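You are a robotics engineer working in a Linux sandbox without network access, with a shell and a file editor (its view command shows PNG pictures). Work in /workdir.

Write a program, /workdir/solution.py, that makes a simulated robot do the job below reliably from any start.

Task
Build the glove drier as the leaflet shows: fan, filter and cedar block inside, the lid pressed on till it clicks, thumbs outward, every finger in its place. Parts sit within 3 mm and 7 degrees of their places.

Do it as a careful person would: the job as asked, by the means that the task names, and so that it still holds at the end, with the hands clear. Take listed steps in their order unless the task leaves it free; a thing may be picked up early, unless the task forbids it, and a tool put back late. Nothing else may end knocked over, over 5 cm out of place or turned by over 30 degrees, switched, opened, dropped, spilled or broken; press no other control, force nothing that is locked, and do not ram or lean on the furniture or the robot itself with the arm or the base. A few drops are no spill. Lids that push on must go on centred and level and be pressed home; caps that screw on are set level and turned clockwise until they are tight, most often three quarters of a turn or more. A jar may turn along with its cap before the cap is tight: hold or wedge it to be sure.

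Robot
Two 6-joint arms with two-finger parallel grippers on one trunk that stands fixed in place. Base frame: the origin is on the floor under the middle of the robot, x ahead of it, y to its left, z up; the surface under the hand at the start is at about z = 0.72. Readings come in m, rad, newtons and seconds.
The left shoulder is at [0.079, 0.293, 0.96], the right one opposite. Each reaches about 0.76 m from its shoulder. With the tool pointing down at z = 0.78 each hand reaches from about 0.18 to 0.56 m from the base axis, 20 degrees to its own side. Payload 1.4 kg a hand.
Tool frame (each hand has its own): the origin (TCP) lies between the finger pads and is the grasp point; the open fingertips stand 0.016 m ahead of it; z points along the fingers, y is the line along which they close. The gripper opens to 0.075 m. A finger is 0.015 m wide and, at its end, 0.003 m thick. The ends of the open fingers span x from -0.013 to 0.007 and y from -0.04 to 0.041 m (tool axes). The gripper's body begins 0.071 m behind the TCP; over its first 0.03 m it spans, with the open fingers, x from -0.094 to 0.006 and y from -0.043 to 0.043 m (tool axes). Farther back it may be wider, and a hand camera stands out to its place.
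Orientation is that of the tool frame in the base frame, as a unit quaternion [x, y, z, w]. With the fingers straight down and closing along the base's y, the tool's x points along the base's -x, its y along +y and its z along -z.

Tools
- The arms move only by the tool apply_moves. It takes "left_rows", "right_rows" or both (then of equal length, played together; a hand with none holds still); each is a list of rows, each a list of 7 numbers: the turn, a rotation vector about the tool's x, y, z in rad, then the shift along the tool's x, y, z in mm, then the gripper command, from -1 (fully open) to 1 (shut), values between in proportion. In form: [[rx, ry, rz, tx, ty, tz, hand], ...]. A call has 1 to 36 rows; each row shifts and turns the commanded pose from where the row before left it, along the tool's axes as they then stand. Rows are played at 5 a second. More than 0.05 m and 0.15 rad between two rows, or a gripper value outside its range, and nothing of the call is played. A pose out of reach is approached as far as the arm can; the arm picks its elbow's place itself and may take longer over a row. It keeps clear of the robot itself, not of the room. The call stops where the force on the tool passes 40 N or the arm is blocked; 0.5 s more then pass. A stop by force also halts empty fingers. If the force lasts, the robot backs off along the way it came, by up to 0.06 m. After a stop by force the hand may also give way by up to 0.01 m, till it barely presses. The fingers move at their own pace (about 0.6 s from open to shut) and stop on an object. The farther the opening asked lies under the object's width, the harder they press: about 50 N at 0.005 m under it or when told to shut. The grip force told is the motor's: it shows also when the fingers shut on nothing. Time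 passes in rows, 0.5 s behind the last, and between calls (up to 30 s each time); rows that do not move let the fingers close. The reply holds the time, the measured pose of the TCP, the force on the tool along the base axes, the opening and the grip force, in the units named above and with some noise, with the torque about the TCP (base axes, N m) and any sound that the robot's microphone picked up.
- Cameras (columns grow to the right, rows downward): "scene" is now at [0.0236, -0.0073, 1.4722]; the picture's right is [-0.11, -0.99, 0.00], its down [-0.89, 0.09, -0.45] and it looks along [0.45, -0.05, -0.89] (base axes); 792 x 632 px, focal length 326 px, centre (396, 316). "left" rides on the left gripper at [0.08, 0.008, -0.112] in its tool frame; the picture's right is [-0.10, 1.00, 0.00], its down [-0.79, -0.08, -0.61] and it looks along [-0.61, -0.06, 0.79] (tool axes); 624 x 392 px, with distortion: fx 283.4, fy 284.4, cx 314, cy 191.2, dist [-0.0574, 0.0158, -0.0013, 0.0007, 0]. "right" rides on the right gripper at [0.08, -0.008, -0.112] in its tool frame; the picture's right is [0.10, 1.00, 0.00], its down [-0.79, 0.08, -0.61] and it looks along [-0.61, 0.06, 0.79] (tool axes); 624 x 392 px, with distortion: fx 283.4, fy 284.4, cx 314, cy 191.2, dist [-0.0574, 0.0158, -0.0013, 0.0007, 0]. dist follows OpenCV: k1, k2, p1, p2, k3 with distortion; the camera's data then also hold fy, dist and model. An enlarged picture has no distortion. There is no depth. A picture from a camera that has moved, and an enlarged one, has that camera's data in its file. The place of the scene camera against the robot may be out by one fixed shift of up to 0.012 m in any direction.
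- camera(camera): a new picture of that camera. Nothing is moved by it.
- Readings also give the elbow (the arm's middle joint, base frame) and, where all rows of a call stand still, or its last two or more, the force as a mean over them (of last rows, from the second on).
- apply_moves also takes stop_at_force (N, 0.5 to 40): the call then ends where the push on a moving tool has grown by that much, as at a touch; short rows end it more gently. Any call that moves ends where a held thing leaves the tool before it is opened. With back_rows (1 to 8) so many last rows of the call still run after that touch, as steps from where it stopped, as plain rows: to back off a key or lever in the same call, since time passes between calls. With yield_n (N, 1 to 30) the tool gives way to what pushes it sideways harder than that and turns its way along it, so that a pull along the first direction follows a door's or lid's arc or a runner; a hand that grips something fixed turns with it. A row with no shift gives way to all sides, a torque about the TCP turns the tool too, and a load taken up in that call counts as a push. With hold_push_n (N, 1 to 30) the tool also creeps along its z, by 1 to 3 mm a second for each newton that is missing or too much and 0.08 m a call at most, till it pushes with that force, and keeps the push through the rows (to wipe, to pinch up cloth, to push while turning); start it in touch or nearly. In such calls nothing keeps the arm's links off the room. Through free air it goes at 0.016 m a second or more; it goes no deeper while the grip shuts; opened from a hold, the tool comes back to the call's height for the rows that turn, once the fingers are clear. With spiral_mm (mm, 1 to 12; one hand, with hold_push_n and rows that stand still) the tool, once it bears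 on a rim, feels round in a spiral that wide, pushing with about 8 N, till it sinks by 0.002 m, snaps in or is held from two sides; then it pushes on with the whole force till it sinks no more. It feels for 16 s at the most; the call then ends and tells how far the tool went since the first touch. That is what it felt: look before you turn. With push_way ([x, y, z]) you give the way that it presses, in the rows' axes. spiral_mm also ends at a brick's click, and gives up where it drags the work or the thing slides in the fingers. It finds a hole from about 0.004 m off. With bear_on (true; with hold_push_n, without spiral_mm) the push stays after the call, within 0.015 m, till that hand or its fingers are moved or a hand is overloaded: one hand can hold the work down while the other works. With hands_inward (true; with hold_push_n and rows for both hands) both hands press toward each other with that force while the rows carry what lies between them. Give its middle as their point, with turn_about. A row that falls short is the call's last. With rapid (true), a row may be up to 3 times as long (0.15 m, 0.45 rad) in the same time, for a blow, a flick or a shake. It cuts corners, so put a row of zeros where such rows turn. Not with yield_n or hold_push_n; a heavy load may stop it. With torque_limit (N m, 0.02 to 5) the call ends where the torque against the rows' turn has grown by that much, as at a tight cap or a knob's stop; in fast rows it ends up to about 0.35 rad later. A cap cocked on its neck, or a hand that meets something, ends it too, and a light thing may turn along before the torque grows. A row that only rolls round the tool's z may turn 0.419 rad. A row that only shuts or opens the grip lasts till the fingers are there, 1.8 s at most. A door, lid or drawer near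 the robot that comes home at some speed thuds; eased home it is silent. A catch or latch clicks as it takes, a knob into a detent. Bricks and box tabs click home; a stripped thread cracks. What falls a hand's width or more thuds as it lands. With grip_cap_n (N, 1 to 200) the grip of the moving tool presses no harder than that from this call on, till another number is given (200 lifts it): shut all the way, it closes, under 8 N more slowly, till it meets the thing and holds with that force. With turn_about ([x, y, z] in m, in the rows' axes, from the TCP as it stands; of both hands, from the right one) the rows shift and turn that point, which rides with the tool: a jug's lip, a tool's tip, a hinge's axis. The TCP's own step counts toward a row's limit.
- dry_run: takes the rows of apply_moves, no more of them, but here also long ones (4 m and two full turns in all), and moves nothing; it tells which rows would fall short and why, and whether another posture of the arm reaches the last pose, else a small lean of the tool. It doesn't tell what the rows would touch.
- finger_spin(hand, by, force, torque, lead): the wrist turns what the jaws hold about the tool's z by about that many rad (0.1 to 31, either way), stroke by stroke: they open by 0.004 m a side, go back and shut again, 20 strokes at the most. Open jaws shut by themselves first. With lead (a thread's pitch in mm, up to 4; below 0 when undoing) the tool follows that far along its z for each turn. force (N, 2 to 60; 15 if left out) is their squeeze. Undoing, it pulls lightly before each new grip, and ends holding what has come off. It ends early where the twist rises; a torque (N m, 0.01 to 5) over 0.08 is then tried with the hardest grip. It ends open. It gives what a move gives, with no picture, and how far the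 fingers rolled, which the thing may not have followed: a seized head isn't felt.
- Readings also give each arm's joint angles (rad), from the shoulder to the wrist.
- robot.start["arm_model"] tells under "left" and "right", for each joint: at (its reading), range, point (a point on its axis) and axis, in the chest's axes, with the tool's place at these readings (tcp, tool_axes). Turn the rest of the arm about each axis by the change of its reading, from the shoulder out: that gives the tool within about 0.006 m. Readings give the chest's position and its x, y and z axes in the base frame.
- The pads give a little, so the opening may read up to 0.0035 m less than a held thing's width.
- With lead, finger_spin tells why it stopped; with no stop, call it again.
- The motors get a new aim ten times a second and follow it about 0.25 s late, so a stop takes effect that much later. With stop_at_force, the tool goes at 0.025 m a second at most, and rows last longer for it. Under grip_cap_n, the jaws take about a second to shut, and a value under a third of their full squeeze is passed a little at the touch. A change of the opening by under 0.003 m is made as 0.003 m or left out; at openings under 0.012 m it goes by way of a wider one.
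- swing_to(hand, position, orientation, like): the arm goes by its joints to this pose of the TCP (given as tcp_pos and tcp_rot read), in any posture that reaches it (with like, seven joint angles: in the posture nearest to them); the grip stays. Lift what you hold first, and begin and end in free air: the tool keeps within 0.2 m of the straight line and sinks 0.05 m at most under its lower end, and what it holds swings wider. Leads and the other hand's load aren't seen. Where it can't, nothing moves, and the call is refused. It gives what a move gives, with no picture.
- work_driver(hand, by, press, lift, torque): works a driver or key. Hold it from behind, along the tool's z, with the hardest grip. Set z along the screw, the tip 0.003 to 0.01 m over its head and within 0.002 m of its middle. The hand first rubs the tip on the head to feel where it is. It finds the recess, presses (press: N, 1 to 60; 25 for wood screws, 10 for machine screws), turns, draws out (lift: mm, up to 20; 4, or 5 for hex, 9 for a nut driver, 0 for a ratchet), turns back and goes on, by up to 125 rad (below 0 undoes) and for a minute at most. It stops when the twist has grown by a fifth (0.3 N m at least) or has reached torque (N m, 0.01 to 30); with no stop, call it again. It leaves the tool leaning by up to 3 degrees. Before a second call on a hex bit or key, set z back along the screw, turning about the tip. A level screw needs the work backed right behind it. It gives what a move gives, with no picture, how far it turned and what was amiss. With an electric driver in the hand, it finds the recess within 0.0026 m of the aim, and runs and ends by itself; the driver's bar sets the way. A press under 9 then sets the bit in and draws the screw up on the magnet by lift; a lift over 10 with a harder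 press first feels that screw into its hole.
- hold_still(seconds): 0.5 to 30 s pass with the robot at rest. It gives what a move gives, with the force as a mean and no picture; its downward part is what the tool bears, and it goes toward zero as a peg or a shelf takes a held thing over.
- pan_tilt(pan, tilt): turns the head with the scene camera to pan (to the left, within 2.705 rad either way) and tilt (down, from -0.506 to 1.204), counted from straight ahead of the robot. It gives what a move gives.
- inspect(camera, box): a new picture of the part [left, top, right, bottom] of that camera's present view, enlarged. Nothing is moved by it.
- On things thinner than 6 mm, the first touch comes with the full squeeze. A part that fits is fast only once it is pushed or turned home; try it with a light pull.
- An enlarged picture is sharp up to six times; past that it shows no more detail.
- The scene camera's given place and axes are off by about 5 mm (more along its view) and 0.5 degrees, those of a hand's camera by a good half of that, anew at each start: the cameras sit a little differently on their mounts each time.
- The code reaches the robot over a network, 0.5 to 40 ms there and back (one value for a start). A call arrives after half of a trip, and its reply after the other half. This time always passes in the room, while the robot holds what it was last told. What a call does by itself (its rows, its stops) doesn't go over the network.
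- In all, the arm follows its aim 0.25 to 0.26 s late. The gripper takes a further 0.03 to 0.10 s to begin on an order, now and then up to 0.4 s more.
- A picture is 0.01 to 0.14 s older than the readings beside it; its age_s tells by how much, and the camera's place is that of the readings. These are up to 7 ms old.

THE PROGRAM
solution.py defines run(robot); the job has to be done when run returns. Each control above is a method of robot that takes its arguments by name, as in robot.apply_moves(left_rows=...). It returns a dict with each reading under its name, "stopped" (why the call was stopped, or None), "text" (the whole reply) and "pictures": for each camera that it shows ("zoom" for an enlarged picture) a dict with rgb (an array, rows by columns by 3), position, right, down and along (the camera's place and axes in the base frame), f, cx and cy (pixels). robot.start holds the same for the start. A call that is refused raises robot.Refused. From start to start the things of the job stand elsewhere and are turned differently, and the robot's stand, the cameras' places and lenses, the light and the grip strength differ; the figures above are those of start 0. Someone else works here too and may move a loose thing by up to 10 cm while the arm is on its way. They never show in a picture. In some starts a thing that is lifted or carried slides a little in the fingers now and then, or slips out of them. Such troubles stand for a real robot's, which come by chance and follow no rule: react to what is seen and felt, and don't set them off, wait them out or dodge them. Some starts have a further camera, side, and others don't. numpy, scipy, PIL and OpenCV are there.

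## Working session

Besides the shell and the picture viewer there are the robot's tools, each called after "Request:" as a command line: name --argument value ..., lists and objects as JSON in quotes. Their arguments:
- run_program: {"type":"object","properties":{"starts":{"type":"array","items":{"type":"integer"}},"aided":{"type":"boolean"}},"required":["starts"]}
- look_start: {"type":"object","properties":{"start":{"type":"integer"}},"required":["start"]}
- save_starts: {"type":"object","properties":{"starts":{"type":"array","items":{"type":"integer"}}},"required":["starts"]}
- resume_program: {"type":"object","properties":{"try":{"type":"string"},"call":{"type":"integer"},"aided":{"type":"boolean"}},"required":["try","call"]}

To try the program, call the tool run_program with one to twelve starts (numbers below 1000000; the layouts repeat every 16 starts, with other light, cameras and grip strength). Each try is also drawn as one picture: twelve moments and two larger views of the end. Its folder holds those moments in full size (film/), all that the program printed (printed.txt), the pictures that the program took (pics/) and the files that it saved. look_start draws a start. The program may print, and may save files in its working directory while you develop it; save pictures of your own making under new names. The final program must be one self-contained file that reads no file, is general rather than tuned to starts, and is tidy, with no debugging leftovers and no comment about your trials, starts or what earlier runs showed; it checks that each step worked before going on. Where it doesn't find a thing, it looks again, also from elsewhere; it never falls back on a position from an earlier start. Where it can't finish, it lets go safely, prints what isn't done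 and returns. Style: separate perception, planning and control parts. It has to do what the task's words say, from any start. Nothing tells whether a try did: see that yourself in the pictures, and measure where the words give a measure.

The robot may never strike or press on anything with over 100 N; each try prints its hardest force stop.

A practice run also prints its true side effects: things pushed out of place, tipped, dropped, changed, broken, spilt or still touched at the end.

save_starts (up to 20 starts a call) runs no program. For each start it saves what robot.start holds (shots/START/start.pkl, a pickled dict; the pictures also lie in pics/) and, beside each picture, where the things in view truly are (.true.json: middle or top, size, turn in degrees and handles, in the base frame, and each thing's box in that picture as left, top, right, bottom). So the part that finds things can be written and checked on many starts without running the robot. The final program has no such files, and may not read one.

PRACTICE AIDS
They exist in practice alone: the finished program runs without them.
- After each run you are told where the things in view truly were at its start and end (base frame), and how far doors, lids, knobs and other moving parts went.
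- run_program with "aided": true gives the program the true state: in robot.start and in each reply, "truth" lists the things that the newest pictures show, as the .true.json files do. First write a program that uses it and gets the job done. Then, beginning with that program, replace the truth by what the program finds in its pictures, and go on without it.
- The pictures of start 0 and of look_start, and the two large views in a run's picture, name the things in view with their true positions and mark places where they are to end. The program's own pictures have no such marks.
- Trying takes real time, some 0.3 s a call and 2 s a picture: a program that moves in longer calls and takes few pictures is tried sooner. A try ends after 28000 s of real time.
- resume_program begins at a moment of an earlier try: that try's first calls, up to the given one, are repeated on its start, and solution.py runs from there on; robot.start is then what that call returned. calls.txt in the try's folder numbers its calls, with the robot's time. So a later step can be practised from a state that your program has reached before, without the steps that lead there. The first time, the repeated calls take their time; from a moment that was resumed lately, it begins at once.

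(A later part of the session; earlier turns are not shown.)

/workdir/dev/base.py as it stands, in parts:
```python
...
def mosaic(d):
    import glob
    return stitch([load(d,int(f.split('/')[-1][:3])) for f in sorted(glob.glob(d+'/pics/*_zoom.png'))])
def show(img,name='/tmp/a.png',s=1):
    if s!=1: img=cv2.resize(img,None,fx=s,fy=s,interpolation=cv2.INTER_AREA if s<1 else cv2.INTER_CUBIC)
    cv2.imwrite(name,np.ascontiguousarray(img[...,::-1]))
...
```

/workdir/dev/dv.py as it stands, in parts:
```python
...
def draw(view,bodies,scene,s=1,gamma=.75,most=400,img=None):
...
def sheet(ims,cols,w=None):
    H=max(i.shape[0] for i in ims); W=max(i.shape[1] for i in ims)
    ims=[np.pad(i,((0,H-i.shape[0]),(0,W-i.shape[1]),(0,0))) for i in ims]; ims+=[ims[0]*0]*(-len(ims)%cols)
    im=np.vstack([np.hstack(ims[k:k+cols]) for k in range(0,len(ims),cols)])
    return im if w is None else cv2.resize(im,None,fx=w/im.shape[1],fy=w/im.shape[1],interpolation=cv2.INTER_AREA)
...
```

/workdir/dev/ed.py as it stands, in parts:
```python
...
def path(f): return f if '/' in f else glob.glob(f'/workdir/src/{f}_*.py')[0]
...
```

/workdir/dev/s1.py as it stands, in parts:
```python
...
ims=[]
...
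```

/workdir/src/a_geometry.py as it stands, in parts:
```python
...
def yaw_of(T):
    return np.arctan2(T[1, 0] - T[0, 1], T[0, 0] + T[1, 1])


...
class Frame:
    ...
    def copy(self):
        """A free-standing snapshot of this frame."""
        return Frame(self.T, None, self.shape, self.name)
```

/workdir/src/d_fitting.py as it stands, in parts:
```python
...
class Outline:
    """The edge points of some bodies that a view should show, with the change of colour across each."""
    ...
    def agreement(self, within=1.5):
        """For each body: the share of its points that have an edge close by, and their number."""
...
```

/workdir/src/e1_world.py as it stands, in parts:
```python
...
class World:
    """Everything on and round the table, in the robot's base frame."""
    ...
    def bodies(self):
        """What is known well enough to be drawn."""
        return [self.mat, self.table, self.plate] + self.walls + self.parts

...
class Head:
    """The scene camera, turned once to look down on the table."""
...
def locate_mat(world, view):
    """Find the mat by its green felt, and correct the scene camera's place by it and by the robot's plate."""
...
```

```bash
cd /workdir; cat src/d_*.py; ls runs/026_start1/pics runs/026_start2/ov | head -80
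```

```text
# ======================================================================================
# Perception: fitting the models to the edges in pictures
# ======================================================================================

class View:
    """A picture without distortion and the frame of the camera that took it."""

    def __init__(self, image, f, centre, frame):
        self.image, self.f, self.centre, self.frame = image, f, np.array(centre, float), frame
        self.size = np.array(image.shape[1::-1])
        self._blurred = {}

    @staticmethod
    def mount(picture):
        """The camera's pose as the robot reports it."""
        axes = np.array([picture["right"], picture["down"], picture["along"]], float).T
        return pose(Rotation.from_matrix(axes).as_matrix(), picture["position"])

    @classmethod
    def of(cls, picture, frame):
        return cls(picture["rgb"], picture["f"], (picture["cx"] - .5, picture["cy"] - .5), frame)

    def project(self, points):
        local = carry(inv(self.frame.T), points)
        return self.f * local[..., :2] / np.maximum(local[..., 2:], 1e-3) + self.centre

    def rays(self, pixels):
        flat = (np.asarray(pixels, float) - self.centre) / self.f
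        return unit(np.concatenate([flat, np.ones(flat.shape[:-1] + (1,))], -1)) @ self.frame.T[:3, :3].T

    def at_height(self, pixels, z):
        ways, origin = self.rays(pixels), self.frame.T[:3, 3]
        return origin + ways * (z - origin[2]) / ways[..., 2:]

    def shows(self, pixels, margin=3):
        return ((pixels > margin) & (pixels < self.size - 1 - margin)).all(-1)

    def box_round(self, points, margin, most_zoom):
        """A part of the picture, of the same proportions, that holds the points."""
        pixels = np.clip(self.project(points), 0, self.size)
        low, high = pixels.min(0) - margin, pixels.max(0) + margin
        size = np.round(self.size * np.clip(((high - low) / self.size).max(), 1 / most_zoom, 1))
        corner = np.round(np.clip((low + high - size) / 2, 0, self.size - size))
        return [*corner, *(corner + size)]

    def shrunk(self, k):
        w, h = self.size // k
        small = cv2.resize(self.image[:h * k, :w * k], (w, h), interpolation=cv2.INTER_AREA)
        return View(small, self.f / k, (self.centre + .5) / k - .5, self.frame)

    def cropped(self, points, margin):
        pixels = self.project(points)
        low = np.clip(pixels.min(0) - margin, 0, self.size - 8).astype(int)
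        high = np.clip(pixels.max(0) + margin, low + 8, self.size).astype(int)
        return View(self.image[low[1]:high[1], low[0]:high[0]], self.f, self.centre - low, self.frame)

    def paint(self, mask, shape, T, value=1):
        """Fill the silhouette of a shape at a pose into a mask."""
        for solid in shape.bulk:
            local = carry(inv(self.frame.T) @ T, solid.corners)
            if local[:, 2].min() < .02:
                local = cut_at_depth(local, .02)
            if len(local):
                pixels = np.clip(self.f * local[:, :2] / local[:, 2:] + self.centre, -3e4, 3e4)
                outline = cv2.convexHull(pixels.astype(np.float32))
                cv2.fillConvexPoly(mask, np.round(outline * 8).astype(np.int32), value, cv2.LINE_4, 3)
        return mask

    def colours(self, pixels, blur=.8):
        """Colours at an array (rows, columns, 2) of pixels."""
        if blur not in self._blurred:
            self._blurred[blur] = cv2.GaussianBlur(self.image.astype(np.float32), (0, 0), blur)
        return cv2.remap(self._blurred[blur], pixels.astype(np.float32), None, cv2.INTER_LINEAR,
                         borderMode=cv2.BORDER_REPLICATE)


def cut_at_depth(points, depth):
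    """Points whose hull is the part of the given points' hull that lies beyond a depth."""
    far, near = points[points[:, 2] >= depth], points[points[:, 2] < depth]
    share = (far[:, None, 2:] - depth) / (far[:, None, 2:] - near[:, 2:])
    return np.vstack([far, (far[:, None] + share * (near - far[:, None])).reshape(-1, 3)])


def shaded(colours, normals):
    """Light comes from above: faces look the darker the less they face up, and dark ones the more so."""
    side = .42 + .25 * (colours.mean(1, keepdims=True) / 228) ** 2
    return colours * (side + (1 - side) * np.maximum(normals[:, 2:], -.3))


def surest_change(inner, behind):
    """The step in colour from a body to what is behind it, in the direction that a shadow on the latter spoils least."""
    shadow = np.clip((inner * behind).sum(1) / (behind ** 2).sum(1), .6, 1)
    plain, shadowed = behind - inner, behind * shadow[:, None] - inner
    way = unit(np.where(norm(shadowed)[:, None] > 25, shadowed, plain))
    return way * (plain * way).sum(1)[:, None]


def cast_rays(origin, ways, scene, own=None, own_solid=None):
    """Distance, expected colour and index of the first body that each ray meets."""
    distance, colour, which = np.full(len(ways), np.inf), np.full((len(ways), 3), 170.), np.full(len(ways), -1)
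    for index, body in enumerate(scene):
        T, shape = body.T, body.shape
        to_middle = carry(T, shape.centre) - origin
        near = np.flatnonzero(to_middle @ to_middle - np.maximum(ways @ to_middle, 0) ** 2 < shape.reach ** 2)
        if len(near):
            skip = np.full(len(near), -1) if own is None else np.where(own[near] == index, own_solid[near], -1)
            t, solid, normal = shape.cast((origin - T[:3, 3]) @ T[:3, :3], ways[near] @ T[:3, :3], skip)
            first = t < distance[near]
            distance[near[first]], which[near[first]] = t[first], index
            colour[near[first]] = shaded(shape.colours[solid[first]], normal[first] @ T[:3, :3].T)
    return distance, colour, which


class Outline:
    """The edge points of some bodies that a view should show, with the change of colour across each."""

    def __init__(self, view, bodies, scene, most=260):
        self.view, self.bodies = view, bodies
        scene = list(bodies) + [b for b in scene if b not in bodies]
        origin = view.frame.T[:3, 3]
        parts = [self._edges_of(index, body, origin, 2 * most) for index, body in enumerate(bodies)]
        own, solid, local, world, outward, inner, outer, rim = (np.concatenate(c) for c in zip(*parts))
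        aim = world + outward * np.where(rim, .3 * MM, 0)[:, None] - origin
        distance, behind, _ = cast_rays(origin, unit(aim), scene, own, solid)
        change = np.where(rim[:, None], surest_change(inner, behind), outer - inner)
        keep = np.flatnonzero((distance > norm(aim) - 1.6 * MM) & (norm(change) > 18))
        keep = np.concatenate([self._thinned(keep[own[keep] == index], most) for index in range(len(bodies))])
        self.own, self.local, self.rim = own[keep], local[keep], rim[keep]
        self.trust = np.where(rim & (distance < norm(aim) + 2 * MM), .25, 1.)[keep]   # shadows blur contact lines
        self.change, self.contrast = unit(change[keep]), norm(change[keep])
        world, outward = world[keep], outward[keep]
        self.normal = unit(view.project(world + outward * .1 * MM) - view.project(world))
        along = unit(view.project(world + np.cross(unit(world - origin), outward) * .1 * MM) - view.project(world))
        self.normal = unit(self.normal - along * (self.normal * along).sum(1)[:, None])
        self.pixels_per_m = view.f / norm(world - origin)

    @staticmethod
    def _thinned(indices, most):
        return indices if len(indices) <= most else indices[np.linspace(0, len(indices) - 1, most).astype(int)]

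    def _edges_of(self, index, body, origin, most):
        shape, T = body.shape, body.T
        R = T[:3, :3]
        to_eye = unit((origin - T[:3, 3]) @ R - shape.edge_points)
        facing = np.einsum("nkc,nc->nk", shape.edge_normals, to_eye) * np.where(shape.edge_bare, 1, 0)
        seen = facing > 1e-6
        sharp = (shape.edge_normals[:, 0] * shape.edge_normals[:, 1]).sum(1) < .8
        plain = shape.edge_radius < 1.6 * MM
        rim = seen[:, 0] != seen[:, 1]
        use = np.flatnonzero(rim | (seen.all(1) & sharp & plain & (facing.min(1) > .12)))
        use = use[self.view.shows(self.view.project(carry(T, shape.edge_points[use])))]
        use = self._thinned(use, 2 * most)
        rim, front = rim[use], facing[use].argmax(1)
        near, far = shape.edge_normals[use, front], shape.edge_normals[use, 1 - front]
        outward = unit(np.cross(shape.edge_ways[use], to_eye[use]))
        outward *= np.sign((outward * (far - near * (near * far).sum(1)[:, None])).sum(1) + 1e-12)[:, None]
        buried = ~shape.edge_bare[use].all(1)
        bulge = np.where(buried[:, None], near, np.where(rim[:, None], outward, unit(near + far)))
        local = shape.edge_points[use] + bulge * shape.edge_radius[use, None]
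        colour = shape.colours[shape.edge_solid[use]]
        return (np.full(len(use), index), shape.edge_solid[use], local, carry(T, local), outward @ R.T,
                shaded(colour, near @ R.T), shaded(colour, far @ R.T), rim)

    def __len__(self):
        return len(self.own)

    def world(self):
        points = np.empty_like(self.local)
        for index, body in enumerate(self.bodies):
            points[self.own == index] = carry(body.T, self.local[self.own == index])
        return points

    def response(self, pixels, span, blur):
        """Strength of the expected colour step at whole-pixel offsets along each normal."""
        offsets = np.arange(-span - 1, span + 2)[None, :, None] * self.normal[:, None]
        along = self.normal[:, None, ::-1] * [1, -1]
        colours = sum(self.view.colours(pixels[:, None] + offsets + along * k, blur) for k in (-1.3, 0, 1.3)) / 3
        level = np.einsum("nkc,nc->nk", colours, self.change)
        return (level[:, 2:] - level[:, :-2]) * (.9 + blur) / self.contrast[:, None]

    def match(self, spread):
        """For each point, where along its normal the likeliest edge lies, and how clear it is."""
        pixels = self.view.project(self.world())
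        span = int(np.ceil(2.2 * spread)) + 2
        strength = self.response(pixels, span, .8)
        before, here, after = strength[:, :-2], strength[:, 1:-1], strength[:, 2:]
        peak = (here >= before) & (here > after) & (here * self.contrast[:, None] > 7) & (here > .1)
        offset = np.arange(1 - span, span) + .5 * (before - after) / np.minimum(before - 2 * here + after, -1e-6)
        merit = np.where(peak, np.minimum(here, .7) * np.exp(-.5 * (offset / spread) ** 2), 0)
        rows, best = np.arange(len(self)), merit.argmax(1)
        found = (merit[rows, best] > 0) & self.view.shows(pixels)
        offset = np.where(found, offset[rows, best], 0)
        clarity = np.where(found, np.minimum(here[rows, best] * self.contrast / 30, 1) * self.trust, 0)
        return (pixels * self.normal).sum(1) + offset, offset, clarity

    def agreement(self, within=1.5):
        """For each body: the share of its points that have an edge close by, and their number."""
        if not len(self):
            return [(0., 0)] * len(self.bodies)
        _, offset, clarity = self.match(within)
        good = (clarity > 0) & (np.abs(offset) < within)
        weight = np.minimum(self.contrast, 70) * self.trust
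        mine = [self.own == index for index in range(len(self.bodies))]
        return [(float((good * weight)[m].sum() / max(weight[m].sum(), 1)), int(m.sum())) for m in mine]

    def scores(self, pixels, blur):
        """How well each of many placements (trials, points, 2) of the points lies on edges."""
        step = self.normal * max(blur, 1)
        across = self.view.colours(pixels + step, blur) - self.view.colours(pixels - step, blur)
        strength = np.einsum("tnc,nc->tn", across, self.change) / np.minimum(self.contrast, 110)
        return (np.clip(strength, -.1, .55) * self.view.shows(pixels)).mean(1)


class Prior:
    """Says that a frame is free to be fitted, and how far it may be from where it is now believed to be.

    `place` and `angle` are standard deviations, as one number or one for each of the given `axes`
    (default: the world's), about the point `pivot` of the frame.
    """

    def __init__(self, frame, place, angle, axes=None, pivot=None):
        self.frame = frame
        pivot = (np.zeros(3) if frame.shape is None else frame.shape.centre) if pivot is None else pivot
        self.handle = pose(frame.T[:3, :3].T @ (np.eye(3) if axes is None else axes), pivot)
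        self.mean = frame.local @ self.handle
        self.sigma = np.maximum(np.r_[np.broadcast_to(place, 3), np.broadcast_to(angle, 3)], 1e-6)
        self.information = np.diag(self.sigma ** -2)

    @classmethod
    def from_covariance(cls, frame, covariance):
        """For a covariance in the frame's own axes, about its origin."""
        prior = cls(frame, *np.sqrt(np.diag(covariance)).reshape(2, 3), frame.T[:3, :3], np.zeros(3))
        prior.information = np.linalg.inv(covariance)
        return prior

    def offset(self):
        return twist(self.mean, self.frame.local @ self.handle)

    def step(self, x):
        self.frame.local = rigid(twisted(self.frame.local @ self.handle, x) @ inv(self.handle))


def edge_jacobian(outline, world, priors):
    """How each edge point moves along its normal, in pixels, as the free frames move."""
    camera = outline.view.frame.T
    local = carry(inv(camera), world)
    pull = np.c_[outline.normal, -(outline.normal * local[:, :2]).sum(1) / local[:, 2]]
    pull = (pull * outline.view.f / local[:, 2:]) @ camera[:3, :3].T
    J = np.zeros((len(world), 6 * len(priors)))
    for k, prior in enumerate(priors):
        sign = np.array([float(body.hangs_from(prior.frame)) for body in outline.bodies])[outline.own]
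        sign = sign - outline.view.frame.hangs_from(prior.frame)
        if sign.any():
            T = prior.frame.T @ prior.handle
            J[:, 6 * k:6 * k + 3] = pull @ T[:3, :3] * sign[:, None]
            J[:, 6 * k + 3:6 * k + 6] = np.cross(world - T[:3, 3], pull) @ T[:3, :3] * sign[:, None]
    return J


def normal_equations(outline, rows, weight):
    """Sums of products of the rows, allowing for each body to look a little swollen or shrunk."""
    rims = (outline.own == np.arange(len(outline.bodies))[:, None]) * outline.rim * weight
    swell = .3 ** 2 + (.15 * MM * np.median(outline.pixels_per_m)) ** 2
    shared = rims @ rows
    return rows.T @ (rows * weight[:, None]) - shared.T @ (shared / (rims.sum(1) + 1 / swell)[:, None])


def fit(sights, priors, spreads=(6, 3.5, 2, 1.3), most=260):
    """Move the free frames till the models' edges lie on those of the pictures.

    Each sight is (view, bodies to trace, bodies that may hide or back them). Returns the
    covariance of the result, in the priors' coordinates.
    """
    count = 6 * len(priors)
    H = np.eye(count)
    for level, spread in enumerate(spreads):
        if level % 2 == 0 or level == len(spreads) - 1:
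            outlines = [o for o in (Outline(*sight, most) for sight in sights) if len(o)]
        for _ in range(2):
            matches = [outline.match(spread) for outline in outlines]
            for _ in range(2):
                H, g = np.zeros((count, count)), np.zeros(count)
                for k, prior in enumerate(priors):
                    H[6 * k:6 * k + 6, 6 * k:6 * k + 6] = prior.information
                    g[6 * k:6 * k + 6] = -prior.information @ prior.offset()
                for outline, (goal, _, clarity) in zip(outlines, matches):
                    world = outline.world()
                    miss = goal - (outline.view.project(world) * outline.normal).sum(1)
                    crowd = np.maximum(np.bincount(outline.own)[outline.own] / 40, 1)
                    variance = (.35 + .12 * spread) ** 2 + (.1 * MM * outline.pixels_per_m) ** 2
                    weight = clarity / (1 + (miss / (.6 * spread)) ** 2) ** 2 / crowd / variance
                    equations = normal_equations(outline, np.c_[edge_jacobian(outline, world, priors), miss], weight)
                    H += equations[:-1, :-1]
                    g += equations[:-1, -1]
                x = np.linalg.solve(H, g)
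                for k, prior in enumerate(priors):
                    prior.step(x[6 * k:6 * k + 6])
    return np.linalg.inv(H)


def search(sights, prior, trials, blur=2.):
    """Try many offsets (rows of six, in the prior's coordinates) of one frame and keep the best."""
    score, points = np.zeros(len(trials)), 0
    T = prior.frame.T @ prior.handle
    turns = Rotation.from_rotvec(trials[:, 3:]).as_matrix()
    for view, bodies, scene in sights:
        outline = Outline(view, bodies, scene, max(300 // len(bodies), 40))
        if not len(outline):
            continue
        local = carry(inv(T), outline.world())
        points += len(outline)
        for first in range(0, len(trials), 1000):
            some = slice(first, first + 1000)
            if view.frame.hangs_from(prior.frame):
                tried = (local - trials[some, None, :3]) @ turns[some]
            else:
                tried = local @ turns[some].transpose(0, 2, 1) + trials[some, None, :3]
            score[some] += outline.scores(view.project(carry(T, tried)), blur) * len(outline)
    score = score / max(points, 1) - .002 * ((trials / prior.sigma) ** 2).sum(1)
    prior.step(trials[score.argmax()])
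    return score.max()


def grid(*ranges):
    """All combinations of six offsets, each given as 0 or as (reach, step)."""
    axes = [np.arange(-round(r[0] / r[1]), round(r[0] / r[1]) + 1) * r[1] if r else [0.] for r in ranges]
    return np.stack(np.meshgrid(*axes), -1).reshape(-1, 6)
runs/026_start1/pics:
000_left.json
000_left.png
000_right.json
000_right.png
000_scene.json
000_scene.png
002_scene.json
002_scene.png
005_zoom.json
005_zoom.png
006_zoom.json
006_zoom.png
007_zoom.json
007_zoom.png
008_zoom.json
008_zoom.png
009_zoom.json
009_zoom.png
010_zoom.json
010_zoom.png

runs/026_start2/ov:
001.jpg
002.jpg
003.jpg
004.jpg
005.jpg
006.jpg
007.jpg
008.jpg
009.jpg
009c.jpg
010.jpg
010c.jpg
010s.jpg
011.jpg
012.jpg
013.jpg
014.jpg
015.jpg
016.jpg
017.jpg
017s.jpg
018.jpg
019.jpg
020.jpg
021.jpg
022.jpg
023.jpg
024.jpg
025.jpg
026.jpg
026s.jpg
027.jpg
028.jpg
029.jpg
029c.jpg
029s.jpg
030.jpg
031.jpg
031c.jpg
032.jpg
032c.jpg
033.jpg
033c.jpg
034.jpg
034c.jpg
035.jpg
035c.jpg
036.jpg
036c.jpg
037.jpg
037c.jpg
038.jpg
038c.jpg
039.jpg
039c.jpg
039s.jpg
040.jpg
```

View /workdir/runs/026_start2/ov/028.jpg

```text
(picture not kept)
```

```bash
cd /workdir; for d in runs/019_start* runs/026_start* runs/004_start*; do echo $d $(stat -c %y $d/pics/000_scene.png | cut -c12-19) $(ls -t $d/pics | head -1 | xargs -I{} stat -c %y $d/pics/{} | cut -c12-19) $(stat -c %y $d/printed.txt | cut -c12-19) $(stat -c %y $d/log.pkl 2>/dev/null| cut -c12-19); done; grep END runs/02[2-6]*/log.txt | cut -c1-330; cat dev/dv.py; sed -n 1,60p dev/base.py
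```

```text
runs/019_start17 00:00:00 00:00:00 20:20:04
runs/019_start19 00:00:00 00:00:00 20:19:48
runs/019_start21 00:00:00 00:00:00 20:19:48
runs/019_start23 00:00:00 00:00:00 20:19:47
runs/019_start25 00:00:00 00:00:00 20:19:47
runs/019_start26 00:00:00 00:00:00 20:20:02
runs/026_start1 00:00:00 00:00:00 22:04:10 22:04:10
runs/026_start2 00:00:00 00:00:00 22:09:34 22:09:34
runs/004_start0 00:00:00 00:00:00 17:57:10 17:57:19
runs/004_start13 00:00:00 00:00:00 17:57:10 17:57:22
runs/004_start3 00:00:00 00:00:00 17:57:10 17:57:22
runs/022_start0/log.txt:END t=735 real 695 cpu 98
runs/023_start0/log.txt:END t=742 real 228 cpu 29
runs/024_start0/log.txt:END t=1245 real 614 cpu 83
runs/025_start0/log.txt:END t=1091 real 790 cpu 84
runs/026_start1/log.txt:END t=5 real 7 cpu 1 {'pan_tilt': (1, 1), 'cameras': (1, 1), 'apply_moves': (2, 2), 'inspects': (6, 3)}
runs/026_start2/log.txt:END t=314 real 331 cpu 57 {'pan_tilt': (1, 1), 'cameras': (1, 1), 'apply_moves': (96, 194), 'inspects': (56, 28), 'inspectl': (26, 11), 'inspectr': (50, 20), 'dry_run': (73, 20), 'swing_to': (2, 2)}
# dev helper: exec the src modules into one namespace, plus drawing helpers
import glob,pickle,json,time,sys
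sys.path.insert(0,'/workdir/dev')
import base as B
for _f in sorted(glob.glob('/workdir/src/*.py')): exec(compile(open(_f).read(),_f,'exec'))
np.set_printoptions(precision=4,suppress=True,linewidth=170)
show=B.show
def conv(v): return View(v.img,v.f,v.c,Frame(v.T.copy()))
def draw(view,bodies,scene,s=1,gamma=.75,most=400,img=None):
    im=(255*(view.image/255.)**gamma).astype(np.uint8) if img is None else img
    if s!=1 and img is None: im=cv2.resize(im,None,fx=s,fy=s,interpolation=cv2.INTER_CUBIC if s>1 else cv2.INTER_AREA)
    o=Outline(view,bodies,scene,most)
    if len(o):
        _,off,cl=o.match(1.5)
        for p,a,c in zip(view.project(o.world()),off,cl):
            cv2.circle(im,tuple((((p+.5)*s-.5)*16).round().astype(int)),14,(0,255,0) if c>0 and abs(a)<1.5 else (255,0,0),-1,cv2.LINE_AA,4)
    return im
def sheet(ims,cols,w=None):
    H=max(i.shape[0] for i in ims); W=max(i.shape[1] for i in ims)
    ims=[np.pad(i,((0,H-i.shape[0]),(0,W-i.shape[1]),(0,0))) for i in ims]; ims+=[ims[0]*0]*(-len(ims)%cols)
    im=np.vstack([np.hstack(ims[k:k+cols]) for k in range(0,len(ims),cols)])
    return im if w is None else cv2.resize(im,None,fx=w/im.shape[1],fy=w/im.shape[1],interpolation=cv2.INTER_AREA)
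KIND={'glove drier base':'base','fan wheel':'fan','air filter':'filter','cedar block':'cedar','wrist tube':'wrist','drier palm':'palm','little finger tube':'little','medium finger tube':'medium','long finger tube':'long','thumb tube':'thumb'}
def truth(s): return json.load(open(f'/workdir/shots/{s}/pics/000_scene.true.json'))['things']
import numpy as np, cv2, pickle, json, time
from scipy.spatial.transform import Rotation
np.set_printoptions(precision=4,suppress=True,linewidth=170)
def unit(v):
    v=np.asarray(v,float); return v/np.linalg.norm(v,axis=-1,keepdims=True)
def rot(v): return cv2.Rodrigues(np.asarray(v,float))[0]
def rotvec(R): return Rotation.from_matrix(R).as_rotvec()
def pose(R=None,p=(0,0,0)):
    T=np.eye(4); T[:3,3]=p
    if R is not None: T[:3,:3]=R
    return T
def inv(T): return pose(T[:3,:3].T,-T[:3,:3].T@T[:3,3])
def ap(T,P): return np.asarray(P)@T[:3,:3].T+T[:3,3]
def rx(a): return rot([a,0,0])
def ry(a): return rot([0,a,0])
def rz(a): return rot([0,0,a])
DOWN=np.diag([-1.,1,-1])
SIDE={'left':1,'right':-1}
LIM=np.array([[-2.58,2.58],[-1.53,2.05],[.035,3.05],[-1.535,1.535],[.035,3.1],[-2.059,2.059]])
def q_of(r,h):
    q=np.delete(np.array(r[h+'_joint angles'],float),2)
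    if h=='left': q[[0,4,5]]*=-1; q[4]+=np.pi
    return q
def q_to(q,h):
    q=np.array(q,float)
    if h=='left': q[[0,4,5]]*=-1; q[4]+=np.pi
    return np.insert(q,2,0).tolist()
def tcp_of(r,h): return pose(Rotation.from_quat(r[h+'_tcp_rot']).as_matrix(),r[h+'_tcp_pos'])
def frames(q,h):
    T=pose(rz(q[0]),(.06,.3*SIDE[h],.96)); F=[T]
    for R,p in ((ry(q[1]),(.02,0,0)),(ry(q[2]-np.pi/2),(0,0,.264)),(ry(q[3]-np.pi/2),(.245,0,.06)),(rx(np.pi/2-q[4]),(0,0,-.074)),(DOWN@rz(q[5]),(0,0,0)),(None,(.044,0,.1663))):
        T=T@pose(R,p); F.append(T)
    return F
AX=np.array([[0,0,1.],[0,1,0],[0,1,0],[0,1,0],[-1,0,0],[0,0,1]])
def fk(q,h): return frames(q,h)[-1]
def jac(q,h):
    F=frames(q,h); J=np.zeros((6,6))
    for i in range(6):
        a=F[i][:3,:3]@AX[i]; J[:3,i]=np.cross(a,F[6][:3,3]-F[i][:3,3]); J[3:,i]=a
    return J
def ik(T,h):
    W=ap(T,(-.044,0,-.1663))-(.06,.3*SIDE[h],.96)
    q1=np.arctan2(W[1],W[0]); R=rz(-q1)@T[:3,:3]; z=R[:,2]
    q5=np.pi/2-np.arcsin(np.clip(z[1],-1,1)); pitch=np.arctan2(-z[0],-z[2])
    x=np.hypot(W[0],W[1])-.02+.074*np.sin(pitch); y=W[2]+.074*np.cos(pitch)
    a,b,d=.264,np.hypot(.245,.06),np.hypot(x,y)
    if d>=a+b or d<.03: return None
    q2=np.arctan2(x,y)-np.arccos((a*a+d*d-b*b)/(2*a*d))
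    q3=np.pi-np.arccos((a*a+b*b-d*d)/(2*a*b))+np.arctan2(.06,.245)
    q4=pitch-q2-q3+np.pi
    M=(ry(pitch)@rx(np.pi/2-q5)@DOWN).T@R
    q=np.array([q1,q2,q3,q4,q5,np.arctan2(M[1,0],M[0,0])])
    return q if (q>LIM[:,0]).all() and (q<LIM[:,1]).all() else None
def tool(p,yaw=0,tilt=0,side=0): return pose(rz(yaw)@ry(-tilt)@rx(side)@DOWN,p)
class View:
    def __init__(s,d,img=None):
        R=np.array([d['right'],d['down'],d['along']],float).T; u,_,vt=np.linalg.svd(R)
        s.T=pose(u@vt,d['position']); s.f=d['f']; s.c=np.array([d['cx']-.5,d['cy']-.5]); s.img=d['rgb'] if img is None else img
    def proj(s,P):
        Q=ap(inv(s.T),P); return s.f*Q[...,:2]/Q[...,2:]+s.c
```

```bash
cd /workdir; sed -n 60,143p dev/base.py | grep -n "class Rec" -A32 | cut -c1-200; cat > /tmp/m.py <<'E'
import sys; sys.path.insert(0,'/workdir/dev')
from dv import *
import dv
def load(run,n,name='zoom'):
    d=json.load(open(f'/workdir/runs/{run}/pics/{n:03d}_{name}.json')); d['rgb']=cv2.imread(f'/workdir/runs/{run}/pics/{n:03d}_{name}.png')[...,::-1].copy(); return d
class R:
    k=4
    def pan_tilt(s,**k): pass
    def camera(s,**k): return {'pictures':{'scene':load('026_start1',2,'scene')}}
    def inspect(s,**k): s.k+=1; return {'pictures':{'zoom':load('026_start1',s.k)}}
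h=Head(R()); v=h.mosaic(); w=World()
try: locate_mat(w,v)
except Trouble as e: print(e)
print(w.mat.T[:3,3],yaw_of(w.mat.T), Outline(v,[w.mat],w.bodies()).agreement())
show(sheet([draw(v,[w.mat,w.plate],w.bodies(),gamma=1)],1,1500),'/tmp/a.jpg')
E
python /tmp/m.py
```

```text
12:class Rec:
13-    "robot wrapper that records all calls (no images)"
14-    def __init__(s,robot):
15-        s.r=robot; s.start=robot.start; s.Refused=robot.Refused; s.log=[('start',{},s.strip(robot.start))]; s.last=dict(robot.start)
16-    def strip(s,r): return {k:({c:{a:b for a,b in p.items() if a!='rgb'} for c,p in v.items()} if k=='pictures' else v) for k,v in r.items()}
17-    def __getattr__(s,name):
18-        def f(**k):
19-            import time; t=time.time()
20-            try: r=getattr(s.r,name)(**k); e=TIMES.setdefault(name+k.get('camera','')[:1],[0,0]); e[0]+=1; e[1]+=time.time()-t
21-            except s.Refused as e:
22-                s.log.append((name,k,{'refused':str(e)})); raise
23-            s.log.append((name,k,s.strip(r))); s.last.update(r); return r
24-        return f
25-    def save(s): pickle.dump(s.log,open('log.pkl','wb'))
26-def getlog(run):
27-    import glob
28-    return pickle.load(open(glob.glob(f'/workdir/runs/{run:03d}_*')[0]+'/log.pkl','rb'))
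29-def rows_between(Ts,g):
30-    rows=[]
31-    for A,B in zip(Ts,Ts[1:]):
32-        D=inv(A)@B; rows.append([*map(float,rotvec(D[:3,:3])),*map(float,D[:3,3]*1000),g])
33-    return rows
34-def interp(A,B,n):
35-    w=rotvec(A[:3,:3].T@B[:3,:3])
36-    return [pose(A[:3,:3]@rot(w*t),A[:3,3]+(B[:3,3]-A[:3,3])*t) for t in np.linspace(0,1,n+1)]
37-def goto(rb,h,T,g=-1,step=.035,still=1,**k):
38-    A=tcp_of(rb.last,h); n=int(max(np.linalg.norm(T[:3,3]-A[:3,3])/step,np.linalg.norm(rotvec(A[:3,:3].T@T[:3,:3]))/.13))+1
39-    rows=rows_between(interp(A,T,n),g)+[[0,0,0,0,0,0,g]]*still
40-    for i in range(0,len(rows),36): r=rb.apply_moves(**{h+'_rows':rows[i:i+36]},**k)
41-    return r
42-def swing(rb,h,T):
43-    return rb.swing_to(hand=h,position=T[:3,3].tolist(),orientation=Rotation.from_matrix(T[:3,:3]).as_quat().tolist())
44-def stitch(vs):
the mat's edges aren't where its felt is
[ 0.4176 -0.1985  0.729 ] 0.00017667496425860337 [(0.2823712592628695, 260)]
```

View /tmp/a.jpg

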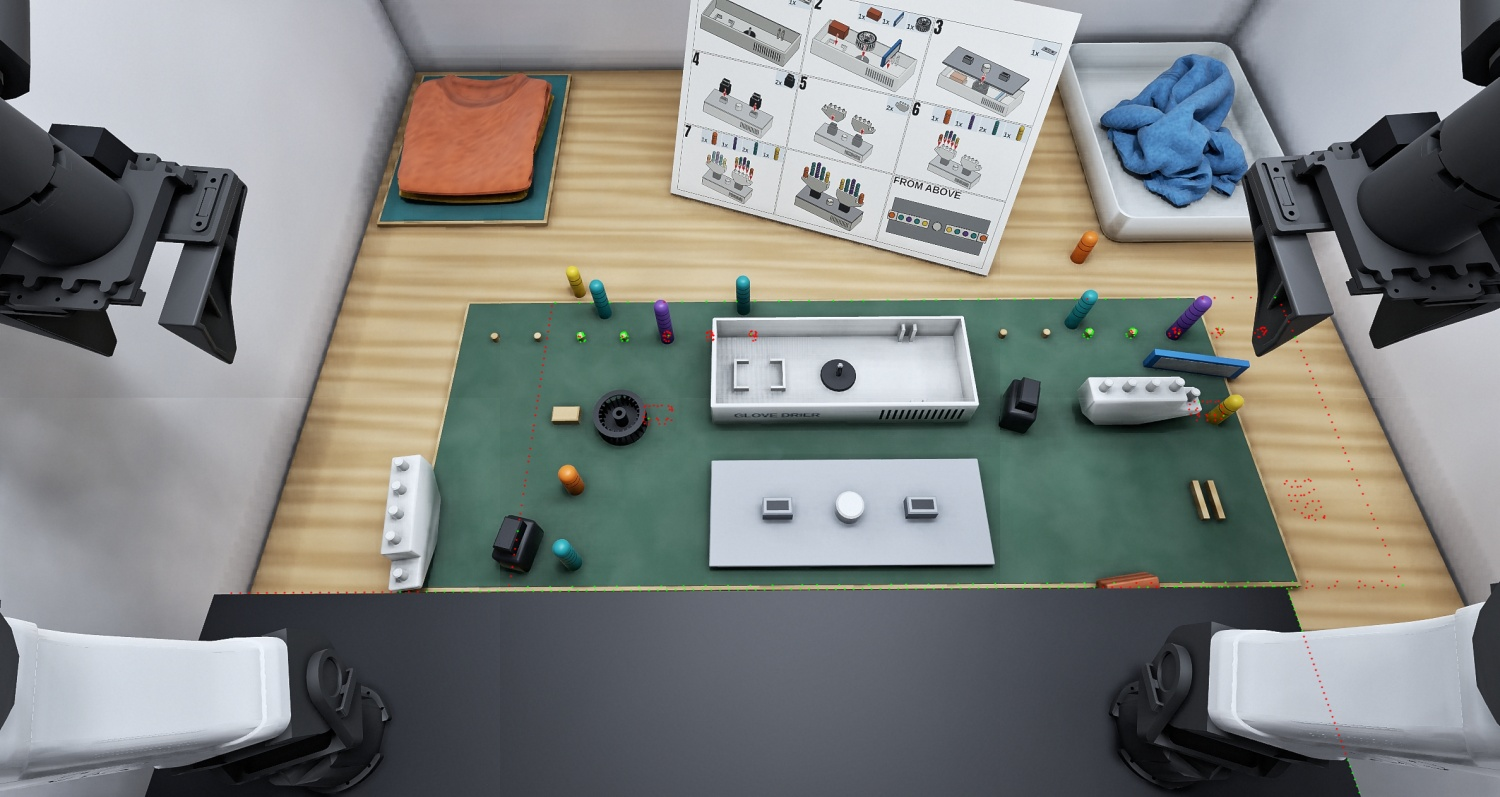

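```bash
cd /workdir; cat > /tmp/v.py <<'E'
import sys,cv2,numpy as np
# v.py out.jpg width cols files...
fs=sys.argv[4:]; W=int(sys.argv[2]); cols=int(sys.argv[3]); ims=[]
for f in fs:
    im=cv2.imread(f); k=W/cols/im.shape[1]; im=cv2.resize(im,None,fx=k,fy=k,interpolation=cv2.INTER_AREA); cv2.putText(im,f.split('/')[-1][:-4],(3,14),0,.5,(0,255,255),1); ims.append(im)
H=max(i.shape[0] for i in ims); w=max(i.shape[1] for i in ims); ims=[np.pad(i,((0,H-i.shape[0]),(0,w-i.shape[1]),(0,0))) for i in ims]; ims+=[ims[0]*0]*(-len(ims)%cols)
cv2.imwrite(sys.argv[1],np.vstack([np.hstack(ims[k:k+cols]) for k in range(0,len(ims),cols)]))
E
cp /tmp/v.py dev/v.py; python dev/v.py /tmp/a.jpg 1200 3 runs/026_start2/ov/{029c,031c,039c}.jpg; cat dev/s1.py
```

```text
import sys; sys.path.insert(0,'/workdir/dev')
from dv import *
TK={'glove drier base':BASE,'fan wheel':FAN,'air filter':FILTER,'cedar block':CEDAR,'wrist tube':WRIST_TUBE,'drier palm':PALM,'little finger tube':LITTLE,'medium finger tube':MEDIUM,'long finger tube':LONG,'thumb tube':THUMB}
ims=[]
for s in map(int,sys.argv[1:]):
    img,f,c,T,tr=pickle.load(open(f'/workdir/data/m{s}.pkl','rb')); v=View(img,f,c,Frame(T.copy())); w=World(); t=time.time(); tr=tr or truth(s%16)
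    locate_mat(w,v); t1=time.time()
    hands=[]
    for side in (1,-1):
        q=np.array([.3*side,-.1,1.6,1.45,np.pi/2,.3*side] if s>16 else B.park('left' if side>0 else 'right')); F=link_frames(q,side)
        hands+=[Frame(F[k],None,sh) for k,sh in LIMBS.items()]+[Frame(F[6],None,GRIPPER)]+[Frame(F[6]@shift(0,k*.0375,0),None,sh) for k,sh in zip((1,-1),FINGERS)]
    sv=Survey(w,v,hands); sv.outline_clutter(); base,steps=leaflet_steps()
    sv.find([BASE,LID]); sv.find([x.kind for x in steps if x.kind is not LID]); left=[BASE]+[x.kind for x in steps]; [left.remove(p.kind) for p in w.parts]; t2=time.time()
    off=w.mat.T[:3,3]-[*np.round(np.array(tr[0]['centre'][:2])/[.01,.05])*[.01,.05],.729]
    print(s,'mat err',(off*1e3).round(1),round(yaw_of(w.mat.T)/DEG,2),'cam',(twist(T,v.frame.T)*1e3).round(),'t',round(t1-t,1),round(t2-t1,1),'missing',[k.name for k in left])
    out=[]
    for p in w.parts:
        c=[x for x in tr if TK[x['name']] is p.kind]; x=min(c,key=lambda x:norm(x['centre']-p.middle)) if c else None
        e=carry(inv(w.mat.T),p.middle)+w.mat.T[:3,3]-off-x['centre'] if x else np.ones(3); tilt=np.arccos(p.T[2,2])/DEG
        if norm(e)>.04: e=None
        ey=((yaw_of(p.T)/DEG-x['yaw']-(90 if p.kind in(BASE,FILTER) else -90)+180/p.kind.symmetries.shape[0])%(360/len(p.kind.symmetries))-180/len(p.kind.symmetries)) if e is not None and not p.kind.round and tilt<30 else 0
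        if p.doubtful or (e is not None and (norm(e)>.002 or abs(ey)>3 or abs(tilt-x.get('tilt',0))>3)): print('  ',p.name,round(p.merit,2),'?' if p.doubtful else 'SURE',p.middle.round(3),None if e is None else (round(norm(e)*1e3,1),round(ey),round(tilt),x.get('tilt')))
    im=draw(v,w.parts+[w.mat,w.plate],w.bodies(),gamma=1,most=150)
    m=cv2.resize((sv.behind|sv.hidden).astype(np.uint8),tuple(v.size),interpolation=cv2.INTER_NEAREST); im[m>0]=im[m>0]*.7+(0,0,70)
    px=v.project(carry(w.mat.T,box((-.3,.26),.62,(0,0)))); lo=np.maximum(px.min(0),0).astype(int); hi=px.max(0).astype(int); ims.append(im[lo[1]:hi[1],lo[0]:hi[0]])
show(sheet(ims[:3],1))
```

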